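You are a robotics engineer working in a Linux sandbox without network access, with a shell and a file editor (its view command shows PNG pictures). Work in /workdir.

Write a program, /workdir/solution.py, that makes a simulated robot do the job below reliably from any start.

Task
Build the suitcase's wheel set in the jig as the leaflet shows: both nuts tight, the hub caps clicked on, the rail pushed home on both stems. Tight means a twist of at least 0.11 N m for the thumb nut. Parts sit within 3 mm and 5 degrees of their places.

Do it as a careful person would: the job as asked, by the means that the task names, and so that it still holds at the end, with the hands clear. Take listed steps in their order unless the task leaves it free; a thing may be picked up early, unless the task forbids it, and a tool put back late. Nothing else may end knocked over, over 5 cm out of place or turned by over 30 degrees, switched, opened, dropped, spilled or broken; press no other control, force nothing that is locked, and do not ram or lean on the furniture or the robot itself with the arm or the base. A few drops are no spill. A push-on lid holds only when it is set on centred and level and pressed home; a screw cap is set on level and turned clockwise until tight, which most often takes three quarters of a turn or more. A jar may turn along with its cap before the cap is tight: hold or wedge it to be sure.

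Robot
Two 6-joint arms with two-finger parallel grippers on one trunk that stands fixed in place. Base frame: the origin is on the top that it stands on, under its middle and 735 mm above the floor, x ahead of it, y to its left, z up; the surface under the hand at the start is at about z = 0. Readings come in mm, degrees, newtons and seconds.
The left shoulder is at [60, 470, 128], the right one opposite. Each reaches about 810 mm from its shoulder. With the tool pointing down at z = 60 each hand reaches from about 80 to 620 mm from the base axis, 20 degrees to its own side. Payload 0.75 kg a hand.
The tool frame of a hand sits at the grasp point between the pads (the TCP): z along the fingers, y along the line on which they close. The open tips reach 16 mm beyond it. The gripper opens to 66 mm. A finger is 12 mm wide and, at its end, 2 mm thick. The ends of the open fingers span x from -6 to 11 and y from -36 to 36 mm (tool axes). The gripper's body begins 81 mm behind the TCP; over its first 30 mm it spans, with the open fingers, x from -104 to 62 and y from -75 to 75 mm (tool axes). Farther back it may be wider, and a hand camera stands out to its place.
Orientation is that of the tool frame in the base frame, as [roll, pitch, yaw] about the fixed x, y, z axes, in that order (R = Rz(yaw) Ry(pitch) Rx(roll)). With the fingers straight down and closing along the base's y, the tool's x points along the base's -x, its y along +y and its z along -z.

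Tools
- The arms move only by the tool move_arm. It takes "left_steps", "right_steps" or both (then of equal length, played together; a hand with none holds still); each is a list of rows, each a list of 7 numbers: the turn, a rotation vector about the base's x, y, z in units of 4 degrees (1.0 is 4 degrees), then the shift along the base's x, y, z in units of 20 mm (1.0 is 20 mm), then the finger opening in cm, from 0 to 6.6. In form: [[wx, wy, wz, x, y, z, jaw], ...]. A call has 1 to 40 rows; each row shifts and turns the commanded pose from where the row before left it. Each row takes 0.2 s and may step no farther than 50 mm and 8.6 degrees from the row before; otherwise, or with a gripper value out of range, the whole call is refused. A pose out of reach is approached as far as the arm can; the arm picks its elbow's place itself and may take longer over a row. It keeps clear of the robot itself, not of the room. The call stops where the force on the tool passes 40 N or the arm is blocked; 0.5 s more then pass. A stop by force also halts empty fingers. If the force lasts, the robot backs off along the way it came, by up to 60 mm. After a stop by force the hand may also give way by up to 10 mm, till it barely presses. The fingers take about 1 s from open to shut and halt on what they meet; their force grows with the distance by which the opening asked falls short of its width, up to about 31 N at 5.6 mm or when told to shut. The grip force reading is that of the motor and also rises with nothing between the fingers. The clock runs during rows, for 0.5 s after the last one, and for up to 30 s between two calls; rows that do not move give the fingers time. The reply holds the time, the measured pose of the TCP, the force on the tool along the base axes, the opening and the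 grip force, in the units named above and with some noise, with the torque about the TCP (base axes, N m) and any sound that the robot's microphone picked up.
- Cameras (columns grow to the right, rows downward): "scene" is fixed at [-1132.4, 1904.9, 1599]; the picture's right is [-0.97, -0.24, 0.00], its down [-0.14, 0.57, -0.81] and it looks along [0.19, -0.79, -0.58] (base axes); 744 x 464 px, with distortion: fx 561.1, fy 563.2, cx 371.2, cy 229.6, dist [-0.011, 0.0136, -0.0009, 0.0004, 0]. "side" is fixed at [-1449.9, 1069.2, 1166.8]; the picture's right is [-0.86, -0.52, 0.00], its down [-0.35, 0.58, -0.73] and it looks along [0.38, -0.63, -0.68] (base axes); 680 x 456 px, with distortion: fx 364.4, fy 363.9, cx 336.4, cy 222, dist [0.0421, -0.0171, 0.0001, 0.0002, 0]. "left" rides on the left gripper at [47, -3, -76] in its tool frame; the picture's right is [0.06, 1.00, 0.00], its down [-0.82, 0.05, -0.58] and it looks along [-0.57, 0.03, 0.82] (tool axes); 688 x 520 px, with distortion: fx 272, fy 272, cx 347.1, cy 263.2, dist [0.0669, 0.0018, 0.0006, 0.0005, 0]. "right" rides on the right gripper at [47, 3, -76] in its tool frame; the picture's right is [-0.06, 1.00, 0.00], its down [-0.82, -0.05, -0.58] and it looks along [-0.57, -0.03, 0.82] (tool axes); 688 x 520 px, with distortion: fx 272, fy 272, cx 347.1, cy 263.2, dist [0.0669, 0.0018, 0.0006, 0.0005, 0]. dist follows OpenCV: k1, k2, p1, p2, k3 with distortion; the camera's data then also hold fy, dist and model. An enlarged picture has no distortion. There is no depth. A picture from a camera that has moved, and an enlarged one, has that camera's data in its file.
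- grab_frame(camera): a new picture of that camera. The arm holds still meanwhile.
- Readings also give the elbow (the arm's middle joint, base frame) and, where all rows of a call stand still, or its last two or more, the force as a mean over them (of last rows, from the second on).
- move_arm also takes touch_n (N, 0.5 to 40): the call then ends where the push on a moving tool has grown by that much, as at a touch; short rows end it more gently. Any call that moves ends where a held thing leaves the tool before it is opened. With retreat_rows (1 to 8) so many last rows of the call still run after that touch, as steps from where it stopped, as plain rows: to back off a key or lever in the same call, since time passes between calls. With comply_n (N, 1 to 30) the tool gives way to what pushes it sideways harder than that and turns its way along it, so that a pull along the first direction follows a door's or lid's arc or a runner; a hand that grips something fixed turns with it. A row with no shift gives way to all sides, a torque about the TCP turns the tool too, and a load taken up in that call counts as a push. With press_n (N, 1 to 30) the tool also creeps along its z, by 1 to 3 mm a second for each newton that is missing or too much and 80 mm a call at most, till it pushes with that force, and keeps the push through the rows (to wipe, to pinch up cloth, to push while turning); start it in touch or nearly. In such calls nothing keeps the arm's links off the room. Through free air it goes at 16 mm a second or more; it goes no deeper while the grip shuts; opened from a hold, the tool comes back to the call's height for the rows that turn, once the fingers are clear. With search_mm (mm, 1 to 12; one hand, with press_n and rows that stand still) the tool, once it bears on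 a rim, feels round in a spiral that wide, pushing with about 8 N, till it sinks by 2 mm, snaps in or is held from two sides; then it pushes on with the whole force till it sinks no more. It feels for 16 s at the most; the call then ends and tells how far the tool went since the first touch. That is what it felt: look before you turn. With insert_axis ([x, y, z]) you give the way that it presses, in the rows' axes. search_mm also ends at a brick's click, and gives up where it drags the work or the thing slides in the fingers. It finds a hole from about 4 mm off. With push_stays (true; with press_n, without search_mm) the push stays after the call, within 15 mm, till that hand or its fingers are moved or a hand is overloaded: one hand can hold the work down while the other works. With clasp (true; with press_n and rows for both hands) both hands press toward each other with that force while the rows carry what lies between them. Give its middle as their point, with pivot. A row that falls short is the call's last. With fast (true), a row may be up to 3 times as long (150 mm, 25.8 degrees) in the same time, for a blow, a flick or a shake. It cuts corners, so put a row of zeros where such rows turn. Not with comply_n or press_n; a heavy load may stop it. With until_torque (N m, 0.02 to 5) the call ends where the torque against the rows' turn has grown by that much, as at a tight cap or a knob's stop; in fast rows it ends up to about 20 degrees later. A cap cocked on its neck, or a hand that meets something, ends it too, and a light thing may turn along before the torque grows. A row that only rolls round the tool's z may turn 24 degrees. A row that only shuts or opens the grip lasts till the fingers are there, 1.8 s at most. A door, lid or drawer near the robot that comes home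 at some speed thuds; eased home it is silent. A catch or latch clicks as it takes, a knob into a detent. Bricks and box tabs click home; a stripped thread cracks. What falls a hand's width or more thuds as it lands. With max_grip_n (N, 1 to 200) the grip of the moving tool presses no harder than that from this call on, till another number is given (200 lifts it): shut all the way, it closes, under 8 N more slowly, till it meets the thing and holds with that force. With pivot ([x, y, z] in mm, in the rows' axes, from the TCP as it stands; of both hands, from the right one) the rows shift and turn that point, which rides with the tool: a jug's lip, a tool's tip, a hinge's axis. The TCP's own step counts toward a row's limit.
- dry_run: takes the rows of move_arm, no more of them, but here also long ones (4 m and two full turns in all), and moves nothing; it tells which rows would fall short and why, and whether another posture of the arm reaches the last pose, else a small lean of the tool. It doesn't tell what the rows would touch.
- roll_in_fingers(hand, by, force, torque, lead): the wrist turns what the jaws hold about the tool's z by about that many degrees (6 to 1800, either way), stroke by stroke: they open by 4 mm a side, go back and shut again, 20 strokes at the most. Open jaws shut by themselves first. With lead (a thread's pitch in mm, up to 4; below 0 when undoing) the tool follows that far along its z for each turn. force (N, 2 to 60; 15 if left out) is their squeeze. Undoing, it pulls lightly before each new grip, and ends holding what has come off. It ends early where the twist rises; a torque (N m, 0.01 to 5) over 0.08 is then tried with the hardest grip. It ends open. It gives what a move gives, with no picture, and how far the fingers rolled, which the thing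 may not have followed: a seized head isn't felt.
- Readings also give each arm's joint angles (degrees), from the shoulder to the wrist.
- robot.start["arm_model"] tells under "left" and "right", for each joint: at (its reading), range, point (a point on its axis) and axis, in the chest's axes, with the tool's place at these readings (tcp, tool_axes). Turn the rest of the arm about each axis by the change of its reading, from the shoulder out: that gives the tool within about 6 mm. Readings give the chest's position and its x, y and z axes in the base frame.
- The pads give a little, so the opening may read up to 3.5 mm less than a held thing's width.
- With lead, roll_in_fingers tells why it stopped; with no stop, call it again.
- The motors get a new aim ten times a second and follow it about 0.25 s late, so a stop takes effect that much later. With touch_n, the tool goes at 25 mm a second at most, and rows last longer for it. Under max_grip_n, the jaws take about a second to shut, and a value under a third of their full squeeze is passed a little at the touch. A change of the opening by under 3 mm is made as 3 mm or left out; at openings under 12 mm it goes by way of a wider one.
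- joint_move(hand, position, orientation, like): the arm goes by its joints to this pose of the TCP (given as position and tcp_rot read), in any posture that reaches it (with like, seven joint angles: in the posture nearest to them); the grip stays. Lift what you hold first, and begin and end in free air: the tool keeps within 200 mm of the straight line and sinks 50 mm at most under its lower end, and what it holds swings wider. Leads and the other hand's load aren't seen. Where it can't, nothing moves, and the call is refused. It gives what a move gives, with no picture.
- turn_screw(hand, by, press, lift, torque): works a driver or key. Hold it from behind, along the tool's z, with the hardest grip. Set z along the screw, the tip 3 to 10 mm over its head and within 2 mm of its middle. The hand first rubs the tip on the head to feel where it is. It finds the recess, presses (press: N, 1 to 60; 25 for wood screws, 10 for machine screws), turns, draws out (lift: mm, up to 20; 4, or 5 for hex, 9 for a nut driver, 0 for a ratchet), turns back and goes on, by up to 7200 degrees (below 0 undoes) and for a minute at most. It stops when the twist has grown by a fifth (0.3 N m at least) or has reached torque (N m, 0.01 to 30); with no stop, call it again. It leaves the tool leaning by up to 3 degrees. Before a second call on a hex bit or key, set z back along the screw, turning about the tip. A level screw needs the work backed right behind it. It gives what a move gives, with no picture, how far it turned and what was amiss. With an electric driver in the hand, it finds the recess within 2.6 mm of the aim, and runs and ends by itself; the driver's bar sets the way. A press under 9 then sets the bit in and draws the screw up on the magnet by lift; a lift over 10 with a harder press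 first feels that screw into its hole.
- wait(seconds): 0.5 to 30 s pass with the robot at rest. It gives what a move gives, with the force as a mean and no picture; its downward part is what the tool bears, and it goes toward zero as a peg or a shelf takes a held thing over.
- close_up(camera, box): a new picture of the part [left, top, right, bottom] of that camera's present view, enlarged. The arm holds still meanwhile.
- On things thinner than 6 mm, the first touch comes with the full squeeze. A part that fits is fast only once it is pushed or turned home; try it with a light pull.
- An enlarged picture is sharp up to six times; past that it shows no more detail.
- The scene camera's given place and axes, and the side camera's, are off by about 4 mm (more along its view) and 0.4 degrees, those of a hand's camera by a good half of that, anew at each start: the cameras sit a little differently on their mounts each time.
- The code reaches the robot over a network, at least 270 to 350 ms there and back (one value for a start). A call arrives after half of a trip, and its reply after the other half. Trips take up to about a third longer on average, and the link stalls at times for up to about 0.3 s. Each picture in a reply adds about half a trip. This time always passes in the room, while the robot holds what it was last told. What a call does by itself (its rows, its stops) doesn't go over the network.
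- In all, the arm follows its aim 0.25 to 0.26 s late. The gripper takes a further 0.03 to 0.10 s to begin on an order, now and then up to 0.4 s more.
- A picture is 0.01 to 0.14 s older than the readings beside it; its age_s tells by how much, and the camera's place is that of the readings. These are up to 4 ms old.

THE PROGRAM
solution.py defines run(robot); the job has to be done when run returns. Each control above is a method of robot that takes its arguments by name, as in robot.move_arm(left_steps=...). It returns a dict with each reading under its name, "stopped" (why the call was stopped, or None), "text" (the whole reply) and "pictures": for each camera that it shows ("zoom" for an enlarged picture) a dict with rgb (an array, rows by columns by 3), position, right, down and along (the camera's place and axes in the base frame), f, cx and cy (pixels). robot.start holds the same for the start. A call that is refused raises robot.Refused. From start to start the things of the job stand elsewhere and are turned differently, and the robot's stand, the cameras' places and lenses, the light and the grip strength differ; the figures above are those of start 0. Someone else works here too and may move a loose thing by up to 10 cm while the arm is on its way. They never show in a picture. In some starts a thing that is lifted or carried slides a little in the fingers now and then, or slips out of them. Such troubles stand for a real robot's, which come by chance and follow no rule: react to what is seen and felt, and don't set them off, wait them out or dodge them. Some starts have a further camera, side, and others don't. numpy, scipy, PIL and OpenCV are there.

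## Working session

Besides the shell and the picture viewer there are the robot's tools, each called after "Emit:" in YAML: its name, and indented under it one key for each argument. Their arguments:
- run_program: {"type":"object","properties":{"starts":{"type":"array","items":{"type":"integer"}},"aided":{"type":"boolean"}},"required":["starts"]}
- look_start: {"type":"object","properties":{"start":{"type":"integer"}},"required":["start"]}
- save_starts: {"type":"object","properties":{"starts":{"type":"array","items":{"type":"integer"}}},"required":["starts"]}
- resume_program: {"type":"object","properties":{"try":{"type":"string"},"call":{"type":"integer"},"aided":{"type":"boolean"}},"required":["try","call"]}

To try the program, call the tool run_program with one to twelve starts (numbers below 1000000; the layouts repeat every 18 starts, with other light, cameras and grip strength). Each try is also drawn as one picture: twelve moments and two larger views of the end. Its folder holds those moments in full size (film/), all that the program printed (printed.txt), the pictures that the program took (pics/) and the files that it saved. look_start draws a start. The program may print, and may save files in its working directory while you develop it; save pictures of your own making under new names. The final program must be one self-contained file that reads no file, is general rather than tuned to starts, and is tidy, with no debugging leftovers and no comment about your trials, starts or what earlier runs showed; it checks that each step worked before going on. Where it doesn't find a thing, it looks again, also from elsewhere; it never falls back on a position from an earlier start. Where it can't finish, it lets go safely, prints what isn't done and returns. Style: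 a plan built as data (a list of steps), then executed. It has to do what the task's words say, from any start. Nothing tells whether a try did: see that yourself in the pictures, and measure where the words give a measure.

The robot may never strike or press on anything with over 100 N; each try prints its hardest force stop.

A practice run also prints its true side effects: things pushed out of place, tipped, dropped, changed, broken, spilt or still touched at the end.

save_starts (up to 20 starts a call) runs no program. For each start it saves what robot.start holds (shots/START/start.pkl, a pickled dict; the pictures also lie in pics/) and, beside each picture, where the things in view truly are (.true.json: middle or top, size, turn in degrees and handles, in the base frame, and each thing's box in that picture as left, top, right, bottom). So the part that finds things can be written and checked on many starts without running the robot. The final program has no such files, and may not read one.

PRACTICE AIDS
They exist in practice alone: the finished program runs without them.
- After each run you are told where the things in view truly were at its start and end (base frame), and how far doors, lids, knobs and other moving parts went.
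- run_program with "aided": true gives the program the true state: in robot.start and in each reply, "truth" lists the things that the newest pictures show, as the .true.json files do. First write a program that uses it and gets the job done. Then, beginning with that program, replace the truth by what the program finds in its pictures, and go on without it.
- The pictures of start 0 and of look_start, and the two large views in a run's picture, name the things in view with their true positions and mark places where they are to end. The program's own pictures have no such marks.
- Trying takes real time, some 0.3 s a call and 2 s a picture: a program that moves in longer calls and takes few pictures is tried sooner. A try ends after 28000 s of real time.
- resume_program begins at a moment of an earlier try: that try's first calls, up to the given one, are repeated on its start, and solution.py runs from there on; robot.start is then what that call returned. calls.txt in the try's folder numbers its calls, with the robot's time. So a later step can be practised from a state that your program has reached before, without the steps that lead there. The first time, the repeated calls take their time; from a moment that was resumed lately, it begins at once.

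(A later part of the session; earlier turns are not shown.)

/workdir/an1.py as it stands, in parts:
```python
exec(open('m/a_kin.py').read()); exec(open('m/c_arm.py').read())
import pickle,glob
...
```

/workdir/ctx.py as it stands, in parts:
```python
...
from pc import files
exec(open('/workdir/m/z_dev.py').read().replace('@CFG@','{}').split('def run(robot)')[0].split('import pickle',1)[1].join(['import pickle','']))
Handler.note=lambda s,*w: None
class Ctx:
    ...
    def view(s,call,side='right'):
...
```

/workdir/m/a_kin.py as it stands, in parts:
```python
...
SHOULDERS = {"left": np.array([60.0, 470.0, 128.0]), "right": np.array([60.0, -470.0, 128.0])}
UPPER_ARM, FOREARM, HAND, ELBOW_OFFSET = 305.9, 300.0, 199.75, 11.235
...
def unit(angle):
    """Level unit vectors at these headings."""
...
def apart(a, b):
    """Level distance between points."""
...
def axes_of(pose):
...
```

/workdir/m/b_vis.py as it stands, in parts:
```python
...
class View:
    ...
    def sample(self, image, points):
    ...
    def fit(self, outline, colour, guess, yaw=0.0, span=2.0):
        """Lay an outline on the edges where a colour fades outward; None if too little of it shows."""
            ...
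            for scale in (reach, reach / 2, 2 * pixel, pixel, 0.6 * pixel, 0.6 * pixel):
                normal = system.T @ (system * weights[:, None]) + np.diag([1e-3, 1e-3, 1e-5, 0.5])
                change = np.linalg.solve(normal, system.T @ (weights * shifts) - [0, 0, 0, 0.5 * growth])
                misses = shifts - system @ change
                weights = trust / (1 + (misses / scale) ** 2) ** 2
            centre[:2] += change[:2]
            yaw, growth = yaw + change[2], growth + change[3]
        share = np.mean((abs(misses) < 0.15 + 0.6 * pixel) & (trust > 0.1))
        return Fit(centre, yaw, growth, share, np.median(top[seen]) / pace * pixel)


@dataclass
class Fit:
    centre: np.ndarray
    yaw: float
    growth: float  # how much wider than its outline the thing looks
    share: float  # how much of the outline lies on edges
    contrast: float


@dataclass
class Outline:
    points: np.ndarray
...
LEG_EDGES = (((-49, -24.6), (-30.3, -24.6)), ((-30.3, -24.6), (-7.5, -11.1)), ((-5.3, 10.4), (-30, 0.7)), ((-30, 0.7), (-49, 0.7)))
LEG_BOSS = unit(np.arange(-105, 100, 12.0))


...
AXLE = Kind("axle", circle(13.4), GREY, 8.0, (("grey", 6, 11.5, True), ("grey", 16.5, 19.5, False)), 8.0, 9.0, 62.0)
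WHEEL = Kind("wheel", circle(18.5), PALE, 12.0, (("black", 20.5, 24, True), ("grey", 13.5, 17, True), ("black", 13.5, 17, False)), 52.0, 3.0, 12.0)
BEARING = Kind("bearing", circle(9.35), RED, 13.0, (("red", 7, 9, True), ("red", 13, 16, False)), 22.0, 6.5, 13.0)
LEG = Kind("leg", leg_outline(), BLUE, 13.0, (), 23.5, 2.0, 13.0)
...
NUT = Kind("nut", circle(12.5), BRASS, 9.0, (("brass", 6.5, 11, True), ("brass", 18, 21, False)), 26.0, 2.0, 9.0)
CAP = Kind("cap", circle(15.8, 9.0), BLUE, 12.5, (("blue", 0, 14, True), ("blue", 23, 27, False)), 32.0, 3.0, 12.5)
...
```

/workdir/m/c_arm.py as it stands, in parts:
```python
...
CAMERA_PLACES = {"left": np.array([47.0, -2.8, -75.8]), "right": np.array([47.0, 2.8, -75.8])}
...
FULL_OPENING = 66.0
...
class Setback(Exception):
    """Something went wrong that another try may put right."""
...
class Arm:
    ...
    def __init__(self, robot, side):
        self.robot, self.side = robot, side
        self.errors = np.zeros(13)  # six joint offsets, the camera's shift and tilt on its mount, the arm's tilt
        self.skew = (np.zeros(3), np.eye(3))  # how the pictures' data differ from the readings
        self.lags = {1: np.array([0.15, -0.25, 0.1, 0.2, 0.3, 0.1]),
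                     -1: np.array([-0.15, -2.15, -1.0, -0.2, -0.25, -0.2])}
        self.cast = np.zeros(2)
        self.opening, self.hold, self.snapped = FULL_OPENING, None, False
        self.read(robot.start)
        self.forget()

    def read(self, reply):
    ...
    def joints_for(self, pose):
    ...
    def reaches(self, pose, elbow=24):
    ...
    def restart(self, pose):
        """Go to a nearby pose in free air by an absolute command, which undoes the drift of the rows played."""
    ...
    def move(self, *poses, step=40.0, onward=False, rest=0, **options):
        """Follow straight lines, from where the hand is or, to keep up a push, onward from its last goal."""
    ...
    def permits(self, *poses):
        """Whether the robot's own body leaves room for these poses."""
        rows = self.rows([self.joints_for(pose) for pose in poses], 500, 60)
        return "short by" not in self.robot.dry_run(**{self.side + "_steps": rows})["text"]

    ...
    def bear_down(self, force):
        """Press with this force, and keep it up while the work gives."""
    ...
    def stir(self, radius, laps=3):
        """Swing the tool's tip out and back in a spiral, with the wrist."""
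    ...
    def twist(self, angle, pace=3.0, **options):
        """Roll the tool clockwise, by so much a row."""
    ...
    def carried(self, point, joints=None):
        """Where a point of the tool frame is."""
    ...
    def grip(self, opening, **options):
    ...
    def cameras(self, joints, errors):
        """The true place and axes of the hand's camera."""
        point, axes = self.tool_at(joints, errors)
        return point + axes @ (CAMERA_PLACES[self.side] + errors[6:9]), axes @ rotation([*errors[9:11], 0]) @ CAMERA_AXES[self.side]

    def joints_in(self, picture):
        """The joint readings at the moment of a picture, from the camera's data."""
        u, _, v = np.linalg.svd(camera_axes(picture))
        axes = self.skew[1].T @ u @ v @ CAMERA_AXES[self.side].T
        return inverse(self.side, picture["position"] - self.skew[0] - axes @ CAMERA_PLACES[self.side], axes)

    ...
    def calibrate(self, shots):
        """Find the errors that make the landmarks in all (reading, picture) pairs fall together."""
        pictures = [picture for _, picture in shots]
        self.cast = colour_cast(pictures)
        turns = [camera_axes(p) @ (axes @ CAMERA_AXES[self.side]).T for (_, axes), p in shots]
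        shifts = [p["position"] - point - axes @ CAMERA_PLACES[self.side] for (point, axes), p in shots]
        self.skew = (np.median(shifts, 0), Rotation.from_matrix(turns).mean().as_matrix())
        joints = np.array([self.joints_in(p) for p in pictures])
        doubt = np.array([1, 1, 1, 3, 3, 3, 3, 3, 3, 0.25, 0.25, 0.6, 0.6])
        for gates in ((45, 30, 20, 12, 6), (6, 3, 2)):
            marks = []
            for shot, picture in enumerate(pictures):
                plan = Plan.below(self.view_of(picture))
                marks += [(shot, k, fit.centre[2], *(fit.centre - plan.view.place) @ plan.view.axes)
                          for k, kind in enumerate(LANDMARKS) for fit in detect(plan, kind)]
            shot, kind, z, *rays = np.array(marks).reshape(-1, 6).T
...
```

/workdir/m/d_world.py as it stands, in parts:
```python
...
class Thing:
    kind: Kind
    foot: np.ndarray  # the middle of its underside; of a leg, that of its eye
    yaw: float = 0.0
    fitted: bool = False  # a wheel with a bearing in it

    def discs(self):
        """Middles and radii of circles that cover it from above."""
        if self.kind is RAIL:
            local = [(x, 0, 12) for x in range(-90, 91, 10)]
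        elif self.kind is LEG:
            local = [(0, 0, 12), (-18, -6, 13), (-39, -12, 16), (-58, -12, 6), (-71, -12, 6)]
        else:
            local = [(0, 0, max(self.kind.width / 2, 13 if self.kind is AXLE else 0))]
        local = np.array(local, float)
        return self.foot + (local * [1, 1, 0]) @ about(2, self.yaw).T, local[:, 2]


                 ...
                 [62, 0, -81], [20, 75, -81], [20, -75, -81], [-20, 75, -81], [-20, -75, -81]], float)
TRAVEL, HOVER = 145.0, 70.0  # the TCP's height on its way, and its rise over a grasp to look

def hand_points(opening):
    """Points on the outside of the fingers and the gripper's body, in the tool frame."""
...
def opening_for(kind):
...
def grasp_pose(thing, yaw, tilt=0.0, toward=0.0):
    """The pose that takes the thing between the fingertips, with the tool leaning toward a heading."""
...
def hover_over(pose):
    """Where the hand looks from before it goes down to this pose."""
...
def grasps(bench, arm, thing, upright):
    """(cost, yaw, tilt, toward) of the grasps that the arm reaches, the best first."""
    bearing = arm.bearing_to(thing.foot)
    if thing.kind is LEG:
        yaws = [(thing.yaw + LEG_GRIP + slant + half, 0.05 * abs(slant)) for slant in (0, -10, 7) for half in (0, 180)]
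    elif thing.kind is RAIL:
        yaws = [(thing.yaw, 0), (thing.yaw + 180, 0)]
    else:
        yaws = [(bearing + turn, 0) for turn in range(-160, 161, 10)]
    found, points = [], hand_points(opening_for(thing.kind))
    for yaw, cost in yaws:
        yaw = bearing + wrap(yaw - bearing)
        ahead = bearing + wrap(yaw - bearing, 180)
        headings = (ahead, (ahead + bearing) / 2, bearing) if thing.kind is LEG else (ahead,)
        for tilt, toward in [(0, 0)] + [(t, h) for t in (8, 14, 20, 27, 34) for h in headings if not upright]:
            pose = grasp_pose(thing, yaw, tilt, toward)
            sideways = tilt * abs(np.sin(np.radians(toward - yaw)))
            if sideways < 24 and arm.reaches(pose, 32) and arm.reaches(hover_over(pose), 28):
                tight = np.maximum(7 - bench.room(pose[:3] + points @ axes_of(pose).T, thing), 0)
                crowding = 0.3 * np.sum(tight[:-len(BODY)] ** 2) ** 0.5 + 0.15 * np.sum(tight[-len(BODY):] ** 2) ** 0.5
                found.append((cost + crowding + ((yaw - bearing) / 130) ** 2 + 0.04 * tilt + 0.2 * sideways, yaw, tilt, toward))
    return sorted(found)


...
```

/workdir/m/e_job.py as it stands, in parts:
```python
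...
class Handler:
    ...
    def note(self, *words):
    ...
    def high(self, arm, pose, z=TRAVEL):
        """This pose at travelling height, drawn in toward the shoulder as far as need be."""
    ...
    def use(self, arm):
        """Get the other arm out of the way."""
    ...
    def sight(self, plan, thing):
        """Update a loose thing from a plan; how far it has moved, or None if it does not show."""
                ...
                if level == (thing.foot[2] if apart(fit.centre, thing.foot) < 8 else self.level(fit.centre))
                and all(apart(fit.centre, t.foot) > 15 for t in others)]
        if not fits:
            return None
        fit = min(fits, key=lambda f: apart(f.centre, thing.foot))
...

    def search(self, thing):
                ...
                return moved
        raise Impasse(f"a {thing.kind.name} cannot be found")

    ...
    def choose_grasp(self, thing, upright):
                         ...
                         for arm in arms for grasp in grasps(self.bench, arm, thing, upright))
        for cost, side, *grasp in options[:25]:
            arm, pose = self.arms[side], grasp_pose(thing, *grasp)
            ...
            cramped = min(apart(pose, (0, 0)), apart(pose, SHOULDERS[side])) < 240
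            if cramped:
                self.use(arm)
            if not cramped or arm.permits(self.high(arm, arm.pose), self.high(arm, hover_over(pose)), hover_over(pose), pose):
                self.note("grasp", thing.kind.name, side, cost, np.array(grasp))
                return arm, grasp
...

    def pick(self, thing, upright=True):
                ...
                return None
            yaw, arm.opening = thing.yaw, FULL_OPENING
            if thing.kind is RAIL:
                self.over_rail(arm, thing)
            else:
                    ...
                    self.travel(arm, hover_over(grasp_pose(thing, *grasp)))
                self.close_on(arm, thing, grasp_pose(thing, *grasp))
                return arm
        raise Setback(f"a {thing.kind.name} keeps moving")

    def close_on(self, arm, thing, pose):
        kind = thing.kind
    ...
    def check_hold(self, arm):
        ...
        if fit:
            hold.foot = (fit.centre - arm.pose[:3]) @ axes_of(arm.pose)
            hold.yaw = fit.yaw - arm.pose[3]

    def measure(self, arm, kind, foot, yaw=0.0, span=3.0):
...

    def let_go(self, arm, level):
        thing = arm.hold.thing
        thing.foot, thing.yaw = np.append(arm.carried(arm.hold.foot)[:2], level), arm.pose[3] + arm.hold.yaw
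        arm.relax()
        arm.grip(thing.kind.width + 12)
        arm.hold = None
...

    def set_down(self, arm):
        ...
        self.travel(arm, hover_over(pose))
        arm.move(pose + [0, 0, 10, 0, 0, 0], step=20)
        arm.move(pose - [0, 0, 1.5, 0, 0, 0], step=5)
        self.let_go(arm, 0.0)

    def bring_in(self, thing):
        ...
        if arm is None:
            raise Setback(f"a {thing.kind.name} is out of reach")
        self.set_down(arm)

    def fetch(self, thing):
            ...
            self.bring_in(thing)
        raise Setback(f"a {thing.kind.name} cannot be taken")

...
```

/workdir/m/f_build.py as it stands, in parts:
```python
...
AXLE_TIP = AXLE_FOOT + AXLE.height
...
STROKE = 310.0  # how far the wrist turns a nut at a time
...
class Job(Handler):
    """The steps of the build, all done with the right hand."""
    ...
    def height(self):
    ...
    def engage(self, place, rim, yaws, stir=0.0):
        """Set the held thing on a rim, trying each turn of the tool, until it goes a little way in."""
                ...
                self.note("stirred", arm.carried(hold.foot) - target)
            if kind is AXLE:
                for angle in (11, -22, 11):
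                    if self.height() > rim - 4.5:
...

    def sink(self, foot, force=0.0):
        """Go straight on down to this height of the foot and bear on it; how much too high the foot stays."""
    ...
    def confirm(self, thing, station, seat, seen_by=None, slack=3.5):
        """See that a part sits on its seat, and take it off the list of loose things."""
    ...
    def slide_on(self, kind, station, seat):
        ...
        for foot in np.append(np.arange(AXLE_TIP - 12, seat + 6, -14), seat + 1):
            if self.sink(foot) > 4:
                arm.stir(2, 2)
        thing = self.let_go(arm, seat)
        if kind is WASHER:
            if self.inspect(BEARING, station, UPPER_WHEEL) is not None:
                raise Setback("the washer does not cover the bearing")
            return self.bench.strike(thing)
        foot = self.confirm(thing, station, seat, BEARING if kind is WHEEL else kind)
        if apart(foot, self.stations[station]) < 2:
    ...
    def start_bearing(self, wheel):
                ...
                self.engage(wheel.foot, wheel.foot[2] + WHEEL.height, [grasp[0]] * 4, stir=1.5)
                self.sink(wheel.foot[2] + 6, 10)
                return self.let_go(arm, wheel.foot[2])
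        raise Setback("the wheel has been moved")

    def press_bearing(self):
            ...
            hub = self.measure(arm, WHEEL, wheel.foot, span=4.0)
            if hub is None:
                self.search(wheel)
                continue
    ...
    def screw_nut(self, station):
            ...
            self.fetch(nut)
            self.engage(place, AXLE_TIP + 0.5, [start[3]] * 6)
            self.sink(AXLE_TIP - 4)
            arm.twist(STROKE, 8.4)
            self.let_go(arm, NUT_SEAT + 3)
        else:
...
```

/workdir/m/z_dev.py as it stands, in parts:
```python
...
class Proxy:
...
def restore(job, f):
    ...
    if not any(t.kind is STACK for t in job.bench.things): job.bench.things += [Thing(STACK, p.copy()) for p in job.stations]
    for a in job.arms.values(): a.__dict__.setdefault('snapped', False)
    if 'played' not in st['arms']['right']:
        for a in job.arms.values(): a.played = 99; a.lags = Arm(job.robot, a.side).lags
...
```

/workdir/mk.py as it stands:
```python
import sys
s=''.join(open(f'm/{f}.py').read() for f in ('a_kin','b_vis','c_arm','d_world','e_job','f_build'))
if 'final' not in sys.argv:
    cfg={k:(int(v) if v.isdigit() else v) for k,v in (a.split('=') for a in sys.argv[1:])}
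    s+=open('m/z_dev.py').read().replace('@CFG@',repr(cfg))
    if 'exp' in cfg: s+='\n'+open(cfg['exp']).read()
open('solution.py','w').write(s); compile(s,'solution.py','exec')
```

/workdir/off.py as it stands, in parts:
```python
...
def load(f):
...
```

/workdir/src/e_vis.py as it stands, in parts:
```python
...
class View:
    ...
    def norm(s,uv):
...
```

```bash
cd /workdir && rm -rf m_bak2 && cp -r m m_bak2 && python - <<'EOF'
import re
def sub(f,a,b,n=1):
    s=open(f).read(); assert s.count(a)==n,(f,a,s.count(a)); open(f,'w').write(s.replace(a,b))
f='m/c_arm.py'
sub(f,'''        self.skew = (np.zeros(3), np.eye(3))  # how the pictures' data differ from the readings
''','''        self.mount = CAMERA_PLACES[side]
        self.skew = (np.zeros(3), np.eye(3))  # how the pictures' data differ from the readings
''')
sub(f,"axes @ (CAMERA_PLACES[self.side] + errors[6:9])","axes @ (self.mount + errors[6:9])")
sub(f,'picture["position"] - self.skew[0] - axes @ CAMERA_PLACES[self.side], axes)','picture["position"] - self.skew[0] - axes @ self.mount, axes)')
sub(f,'''        shifts = [p["position"] - point - axes @ CAMERA_PLACES[self.side] for (point, axes), p in shots]
        self.skew = (np.median(shifts, 0), Rotation.from_matrix(turns).mean().as_matrix())
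''','''        shifts = least_squares(lambda s: np.ravel([point + s[:3] + axes @ s[3:] - p["position"] for (point, axes), p in shots]),
                               np.append(np.zeros(3), self.mount), loss="soft_l1", f_scale=0.2).x
        self.mount, self.skew = shifts[3:], (shifts[:3], Rotation.from_matrix(turns).mean().as_matrix())
''')
sub(f,'''        rows = self.rows([self.joints_for(pose) for pose in poses], 500, 60)
''','''        path = [a + (b - a) * k / 3 for a, b in zip((self.pose, *poses), poses) for k in (1, 2, 3)]
        rows = self.rows([self.joints_for(pose) for pose in path], 500, 120)
''')
sub('m/z_dev.py',"    for a in job.arms.values(): a.__dict__.setdefault('snapped', False)\n","")
EOF
cat > x/reach.py <<'EOF'
def run(robot):
    robot = Proxy(robot); job = robot.job = Job(robot); arm = job.arm
    arm.restart(job.high(arm, arm.pose, 300))
    for b in (-30, 0, 45, 90, 110):
        for r in (70, 90, 110, 130, 150):
            t = Thing(CAP, SHOULDERS['right'] * [1, 1, 0] + r * unit(b)); out = ''
            for turn in (0, 90, 160):
                out += ' |'
                for tilt in (0, 8, 14, 20, 27, 34):
                    pose = grasp_pose(t, b + turn, tilt, b + 180)
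                    ok = arm.reaches(pose, 32) and arm.reaches(hover_over(pose), 28)
                    out += ' ' + ('x' if not ok else 'Y' if arm.permits(job.high(arm, hover_over(pose)), hover_over(pose), pose) else '-')
            print(b, r, out)
EOF
python mk.py exp=x/reach.py
```

```text
(no output)
```

Emit:
run_program:
  starts: [0]
  aided: true

```text
start 0: the program ran to its end; ended at 146 s after 451 calls; force stops 0; side effects: none; picture: runs/034_start0/film.png
truly, at the start (base frame, mm): wheel axle middle [218.0, -242.0, 31.0], turned -92.0 degrees; wheel bearing middle [515.0, 189.0, 7.0], turned -99.0 degrees; suitcase wheel middle [609.0, 58.0, 6.0], turned 13.0 degrees; wheel bearing middle [273.0, 148.0, 7.0], turned -6.0 degrees; suitcase wheel middle [147.0, -38.0, 6.0], turned -86.0 degrees; castor leg middle [363.0, 32.0, 7.0], turned -95.0 degrees; wheel washer middle [428.0, -366.0, 20.0], turned -103.0 degrees; wheel axle middle [541.0, -476.0, 31.0], turned 143.0 degrees; wheel bearing middle [455.0, -194.0, 7.0], turned 115.0 degrees; suitcase wheel middle [227.0, 38.0, 6.0], turned 140.0 degrees; suitcase wheel middle [467.0, -89.0, 6.0], turned -60.0 degrees; castor leg middle [127.0, 65.0, 7.0], turned 6.0 degrees; wheel washer middle [414.0, -426.0, 20.0], turned -103.0 degrees; castor rail middle [110.0, -256.0, 22.0], turned 77.0 degrees; thumb nut middle [302.0, -342.0, 5.0], turned 116.0 degrees; hub cap middle [467.0, -493.0, 6.0], turned 48.0 degrees
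truly, at the end (base frame, mm): wheel axle middle [218.0, -242.0, 31.0], turned -92.0 degrees; wheel bearing middle [515.0, 189.0, 7.0], turned -99.0 degrees; suitcase wheel middle [609.0, 58.0, 6.0], turned 13.0 degrees; wheel bearing middle [273.0, 148.0, 7.0], turned -6.0 degrees; suitcase wheel middle [147.0, -38.0, 6.0], turned -86.0 degrees; castor leg middle [363.0, 32.0, 7.0], turned -95.0 degrees; wheel washer middle [428.0, -366.0, 20.0], turned -103.0 degrees; wheel axle middle [541.0, -476.0, 31.0], turned 143.0 degrees; wheel bearing middle [455.0, -194.0, 7.0], turned 115.0 degrees; suitcase wheel middle [227.0, 38.0, 6.0], turned 140.0 degrees; suitcase wheel middle [467.0, -89.0, 6.0], turned -60.0 degrees; castor leg middle [127.0, 65.0, 7.0], turned 6.0 degrees; wheel washer middle [414.0, -426.0, 20.0], turned -103.0 degrees; castor rail middle [110.0, -256.0, 22.0], turned 77.0 degrees; thumb nut middle [302.0, -342.0, 5.0], turned 116.0 degrees; hub cap middle [467.0, -493.0, 6.0], turned 48.0 degrees
-30 70  | - - - - - - | - - - - - - | - - - - - -
-30 90  | - - - - - - | - - - - - - | - - - - - -
-30 110  | - - - - - Y | - - - - - - | - - - - - -
-30 130  | - Y Y Y Y Y | - - - - - - | - - - Y Y Y
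-30 150  | Y Y Y Y Y Y | - - - - Y Y | - Y Y Y Y Y
0 70  | - - - - - - | - - - - - - | - - - - - -
0 90  | - - - - - - | - - - - - - | - - - - - -
0 110  | - - - - - - | - - - - - - | - - - - - -
0 130  | - Y Y Y Y Y | - - - - - - | - - - Y Y Y
0 150  | Y Y Y Y Y Y | - - - Y Y Y | - Y Y Y Y Y
45 70  | - - - - - - | - - - - - - | - - - - - -
45 90  | - - - - - - | - - - - - - | - - - - - -
45 110  | - - - - - - | - - - - - - | - - - - - -
45 130  | - Y Y Y Y Y | - - - - - - | - - - Y Y Y
45 150  | Y Y Y Y Y Y | - - - - Y Y | - Y Y Y Y Y
90 70  | - - - - - - | - - - - - - | - - - - - -
90 90  | - - - - - - | - - - - - - | - - - - - -
90 110  | - - - - - - | - - - - - - | - - - - Y Y
90 130  | - Y Y Y Y Y | - - - - - - | - - Y Y Y Y
90 150  | Y Y Y Y Y Y | - - - Y Y Y | - Y Y Y Y Y
110 70  | - - - - - - | - - - - - - | - - - - - -
110 90  | - - - - - - | - - - - - - | - - - - - -
110 110  | - - - - Y Y | - - - - - - | - - - - - -
110 130  | - Y Y Y Y Y | - - - - - - | - - Y Y Y Y
110 150  | Y Y Y Y Y Y | - - - - Y Y | - Y Y Y Y Y
```

```bash
cd /workdir && ls shots | tr '\n' ' '; python - <<'EOF'
import glob,json,numpy as np
out=[]
for d in sorted(glob.glob('/workdir/shots/*'),key=lambda d:int(d.split('/')[-1])):
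    T={}
    for f in glob.glob(d+'/pics/*.true.json'):
        j=json.load(open(f)); j=j.get('things',j) if isinstance(j,dict) else j
        for t in j:
            if 'centre' in t: T[(t['name'],tuple(np.round(t['centre'][:2])))]=t
    P=[(np.hypot(k[1][0]-60,k[1][1]+470),np.hypot(*k[1]),k) for k in T if k[0].split()[0] in('wheel','suitcase','castor','thumb','hub') and 'jig' not in k[0]]
    a=min(P); b=min(P,key=lambda p:p[1])
    print(d.split('/')[-1],len(P),round(a[0]),a[2][0],'| trunk',round(b[1]),b[2][0])
EOF
```

```text
0 1 10 11 12 13 14 15 16 17 2 3 4 5 6 7 8 9 0 16 220 castor rail | trunk 143 castor leg
1 16 144 thumb nut | trunk 127 suitcase wheel
2 16 215 thumb nut | trunk 152 suitcase wheel
3 16 244 wheel axle | trunk 85 wheel bearing
4 16 226 wheel axle | trunk 165 suitcase wheel
5 16 228 wheel bearing | trunk 131 suitcase wheel
6 16 126 hub cap | trunk 184 castor rail
7 16 136 wheel axle | trunk 121 suitcase wheel
8 16 231 castor rail | trunk 108 thumb nut
9 16 178 castor rail | trunk 189 suitcase wheel
10 16 172 wheel bearing | trunk 125 suitcase wheel
11 16 147 thumb nut | trunk 111 suitcase wheel
12 16 263 wheel washer | trunk 100 suitcase wheel
13 15 268 wheel axle | trunk 205 suitcase wheel
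14 16 132 thumb nut | trunk 154 suitcase wheel
15 16 171 wheel bearing | trunk 107 suitcase wheel
16 16 308 wheel washer | trunk 117 suitcase wheel
17 16 221 thumb nut | trunk 135 suitcase wheel
```

```bash
cd /workdir && cat > ed.py <<'EOF'
def sub(f,a,b,n=1):
    f='/workdir/m/'+f+'.py'; s=open(f).read(); assert s.count(a)==n,(f,a,s.count(a)); open(f,'w').write(s.replace(a,b))
EOF
python - <<'EOF'
from ed import sub
# --- leg bore
sub('b_vis','''        return Fit(centre, yaw, growth, share, np.median(top[seen]) / pace * pixel)

''','''        return Fit(centre, yaw, growth, share, np.median(top[seen]) / pace * pixel)

    def bore(self, radius, guess, span):
        """The middle of a level circle along which the colour changes in any way; None if there is none."""
        middle, ways = np.array(guess, float), unit(np.arange(0, 360, 7.5))
        image = np.log(cv2.GaussianBlur(self.rgb, (0, 0), max(0.12 * self.f / np.linalg.norm(middle - self.place), 0.7)) + 12)
        for pitch, n in ((0.4, int(span / 0.4)), (0.1, 4)):
            grid = middle + pitch * np.moveaxis(np.mgrid[-n:n + 1, -n:n + 1, :1], 0, -1).reshape(-1, 1, 3)
            inside, outside = (self.sample(image, grid + (radius + offset) * ways) for offset in (-0.35, 0.35))
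            scores = np.tanh(np.linalg.norm(outside - inside, axis=-1) / 0.15).mean(1)
            middle = grid[scores.argmax(), 0]
        return middle if scores.max() > 0.8 else None

''')
sub('b_vis','LEG_BOSS = unit(np.arange(-105, 100, 12.0))\n','LEG_BOSS, LEG_BORE = unit(np.arange(-105, 100, 12.0)), 4.3\n')
sub('e_job','''        if fit:
            hold.foot = (fit.centre - arm.pose[:3]) @ axes_of(arm.pose)
''','''        if fit:
            bore = self.view.bore(LEG_BORE, fit.centre + [0, 0, LEG.face], 4.0) if kind is LEG else None
            if bore is not None:
                self.note("bore", bore - fit.centre)
                fit.centre[:2] = bore[:2]
            hold.foot = (fit.centre - arm.pose[:3]) @ axes_of(arm.pose)
''')
# --- grasps near the shoulder
sub('d_world','''    fitted: bool = False  # a wheel with a bearing in it
''','''    fitted: bool = False  # a wheel with a bearing in it
    missed: tuple = ()  # grasps that failed on it
''')
sub('d_world','''        headings = (ahead, (ahead + bearing) / 2, bearing) if thing.kind is LEG else (ahead,)
''','''        headings = np.array([ahead, (ahead + bearing) / 2, bearing] if thing.kind is LEG else [ahead]) + inward
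''')
sub('d_world','''    found, points = [], hand_points(opening_for(thing.kind))
''','''    found, points, shoulder = [], hand_points(opening_for(thing.kind)), SHOULDERS[arm.side]
    inward = 180 * (apart(thing.foot, shoulder) < CRAMPED)
''')
sub('d_world','''                found.append((cost + crowding + ((yaw - bearing) / 130) ** 2 + 0.04 * tilt + 0.2 * sideways, yaw, tilt, toward))
''','''                folding = max(CRAMPED - apart(pose[:3] - HAND * axes_of(pose)[:, 2], shoulder), 0) / 20
                repeats = sum(abs(yaw - old[0]) < 25 and tilt == old[1] for old in thing.missed)
                ease = ((yaw - bearing) / 130) ** 2 + 0.04 * tilt + 0.2 * sideways
                found.append((cost + crowding + folding + repeats + ease, yaw, tilt, toward))
''')
sub('d_world','''TRAVEL, HOVER = 145.0, 70.0''','''CRAMPED = 180.0  # a wrist nearer than this to its shoulder is in the way of its own arm
TRAVEL, HOVER = 145.0, 70.0''')
sub('e_job','options[:25]','options[:70]')
sub('e_job','''            if cramped:
                self.use(arm)
''','''            if cramped:
                self.use(arm)
                arm.opening = arm.opening if arm.hold else opening_for(thing.kind)
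''')
sub('e_job','''            yaw, arm.opening = thing.yaw, FULL_OPENING
''','''            yaw, arm.opening = thing.yaw, FULL_OPENING
            thing.missed += (tuple(grasp),)
''')
sub('e_job','''                self.close_on(arm, thing, grasp_pose(thing, *grasp))
                return arm
''','''                self.close_on(arm, thing, grasp_pose(thing, *grasp))
                thing.missed = ()
                return arm
            thing.missed = ()
''')
sub('e_job','f"a {thing.kind.name} cannot be found"','f"the {thing.kind.name} cannot be found"')
sub('e_job','f"a {thing.kind.name} keeps moving"','f"the {thing.kind.name} keeps moving"')
sub('e_job','f"a {thing.kind.name} is out of reach"','f"the {thing.kind.name} is out of reach"')
sub('e_job','f"a {thing.kind.name} cannot be taken"','f"the {thing.kind.name} cannot be taken"')
sub('e_job','''        arm.move(pose + [0, 0, 10, 0, 0, 0], step=20)
''','''        arm.move(pose + [0, 0, 10, 0, 0, 0], step=12)
''')
sub('e_job','''    def let_go(self, arm, level):
''','''    def let_go(self, arm, level, spare=12.0):
''')
sub('e_job','arm.grip(thing.kind.width + 12)','arm.grip(thing.kind.width + spare)')
sub('e_job','''                and all(apart(fit.centre, t.foot) > 15 for t in others)]''','''                and all(apart(fit.centre, t.foot) > 15 for t in others if (kind, t.kind) != (WHEEL, BEARING))]''')
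# --- bearing
sub('f_build','''                self.sink(wheel.foot[2] + 6, 10)
                return self.let_go(arm, wheel.foot[2])
''','''                self.sink(wheel.foot[2] + 7, 8)
                bearing = self.let_go(arm, wheel.foot[2], spare=4.0)
                arm.move(arm.pose + [0, 0, 14, 0, 0, 0], step=8)
                return bearing
''')
sub('f_build','''            if hub is None:
''','''            if hub is None or hub.share < 0.6:
''')
sub('f_build','''            if kind is AXLE:
                for angle in (11, -22, 11):''','''            if kind is BEARING and self.height() > rim - 2.5:
                arm.bear_down(10)
                self.note("borne", arm.carried(hold.foot) - target)
            if kind is NUT and self.height() > rim - 2.5:
                arm.twist(180, 8.4)
                self.note("screwed", arm.carried(hold.foot) - target)
                if self.height() > rim - 2:
                    arm.twist(-240, 8.4)
                else:
                    return
            if kind is AXLE:
                for angle in (11, -22, 11):''')
sub('f_build','''            self.engage(place, AXLE_TIP + 0.5, [start[3]] * 6)
            self.sink(AXLE_TIP - 4)
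            arm.twist(STROKE, 8.4)
''','''            self.engage(place, AXLE_TIP + 0.5, [start[3] - 60] * 6)
            self.sink(AXLE_TIP - 4)
            arm.twist(arm.pose[3] - start[3] + STROKE, 8.4)
''')
# --- leg check
sub('f_build','''            if self.sink(foot) > 4:
                arm.stir(2, 2)
        thing = self.let_go(arm, seat)
''','''            if self.sink(foot) > 4:
                arm.stir(2, 2)
        if self.height() > seat + 8:
            raise Setback(f"the {kind.name} sticks on the axle")
        thing = self.let_go(arm, seat)
        if kind is LEG:
            return self.confirm(thing, station, seat, slack=14)
''')
sub('f_build','foot = self.confirm(thing, station, seat, BEARING if kind is WHEEL else kind)','foot = self.confirm(thing, station, seat, BEARING)')
EOF
grep -n "sunk 6.00" -B4 runs/033_start2{2,3,6}/log.txt | grep -E "dipped|stirred|sunk" | cut -d: -f2- | cut -c1-90 | sed 's/runs.033_//' | head -50
```

```text
start22/log.txt-68-191 dipped [-1.39 -0.51 -1.81]
start22/log.txt-69-192 stirred [-1.07 -0.56 -2.43]
70:194 sunk 6.00 excess 0.60 off [-0.88 0.39 0.08 0.15 0.14] [-2. -5. 18.]
start22/log.txt-112-276 dipped [-0.85 0.05 -1.54]
start22/log.txt-113-277 stirred [ 0.13 0.18 -2.17]
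114:279 sunk 6.00 excess 0.79 off [ 0.18 -0.37 -0.01 0.14 -0.06] [ 1. 0. 16.]
start22/log.txt-216-480 dipped [-0.14 0.45 -0.9 ]
start22/log.txt-217-481 stirred [ 0.14 1.38 -2.29]
218:483 sunk 6.00 excess 1.34 off [ 0.71 0.95 0.19 0.15 -0.22] [-8. -6. 14.]
start22/log.txt-271-591 dipped [-1. 0.21 -1.82]
start22/log.txt-272-592 stirred [-1.94 -0.11 -3.36]
273:594 sunk 6.00 excess 0.49 off [-1.35 1.23 -0.02 0.07 0.27] [ 1. 2. 20.]
start23/log.txt-75-199 dipped [-0.2 -0.08 -2.19]
76:201 sunk 6.00 excess 2.81 off [ 0.25 0.27 0.01 0.13 -0.01] [-1. -7. 18.]
start23/log.txt-120-278 dipped [ 0.99 2.26 -1.12]
start23/log.txt-121-279 stirred [ 1.06 1.94 -3.24]
122:281 sunk 6.00 excess 0.19 off [ 0.58 1.47 0.01 0.38 -0.38] [ 2. 6. 19.]
start23/log.txt-327-681 dipped [ 0.57 -0.76 -1.3 ]
start23/log.txt-328-682 stirred [ 0.51 -0.98 -2.42]
329:684 sunk 6.00 excess 3.10 off [ 0.59 -0.49 -0.49 0.12 -0.27] [-2. -1. 21.]
start23/log.txt-382-781 dipped [-0.19 -0.01 -0.99]
start23/log.txt-383-782 stirred [-0.54 0.44 -2.09]
384:784 sunk 6.00 excess 1.44 off [-0.46 0.8 0.22 0.1 -0.35] [-2. -8. 16.]
start26/log.txt-64-192 dipped [-0.45 -0.61 -2.05]
65:194 sunk 6.00 excess 0.36 off [-0.07 0.65 -0.01 0.39 0.16] [-2. -2. 20.]
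start26/log.txt-125-290 dipped [ 0.13 -0.66 -2.48]
126:292 sunk 6.00 excess 1.62 off [ 0.18 0.07 -0.01 0.2 -0.08] [-1. -1. 18.]
start26/log.txt-247-514 dipped [-1.57 -0.79 -2.27]
248:516 sunk 6.00 excess 1.22 off [-0. 1.69 -0.01 0.35 0.25] [-5. -8. 14.]
start26/log.txt-306-644 dipped [ 0.73 -1. -1.98]
start26/log.txt-307-645 stirred [ 1.02 -0.94 -2.48]
308:647 sunk 6.00 excess 0.03 off [ 1.95 0.34 0.09 0. -0.43] [ 0. -2. 17.]
```

```bash
cd /workdir && python - <<'EOF'
from ed import sub
sub('e_job','''                arm.opening = arm.opening if arm.hold else opening_for(thing.kind)
''','')
EOF
python mk.py && python off.py runs/033_start23 | cut -c1-250; free -m | head -2
```

```text
base 91
calibrated left 29 0.02964775613734377 [ 0.01 -0.21  0.19  4.52  0.64 -3.97 -1.05 -2.84  2.56 -0.23  0.01  0.54 -0.13]
calibrated right 93 0.041925865510158776 [-0.01 -0.19 -0.11 -0.68 -1.24  0.09 -3.76 -0.25 -2.64 -0.   -0.09 -0.1   0.25]
aligned [-1.39  1.09] 89
jig [ 334.92 -171.46   18.  ] 0.9110463223987361 [('nut', 227.0, -474.0), ('cap', 234.0, -407.0), ('bearing', 221.0, -305.0), ('axle', 274.0, -341.0), ('cap', 100.0, -217.0), ('bearing', 333.0, -347.0), ('washer', 360.0, -429.0), ('washer', 370.0, -4
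MB 260 cpu 43.347571982
               total        used        free      shared  buff/cache   available
Mem:            3984         311        3432          13         470        3672
```

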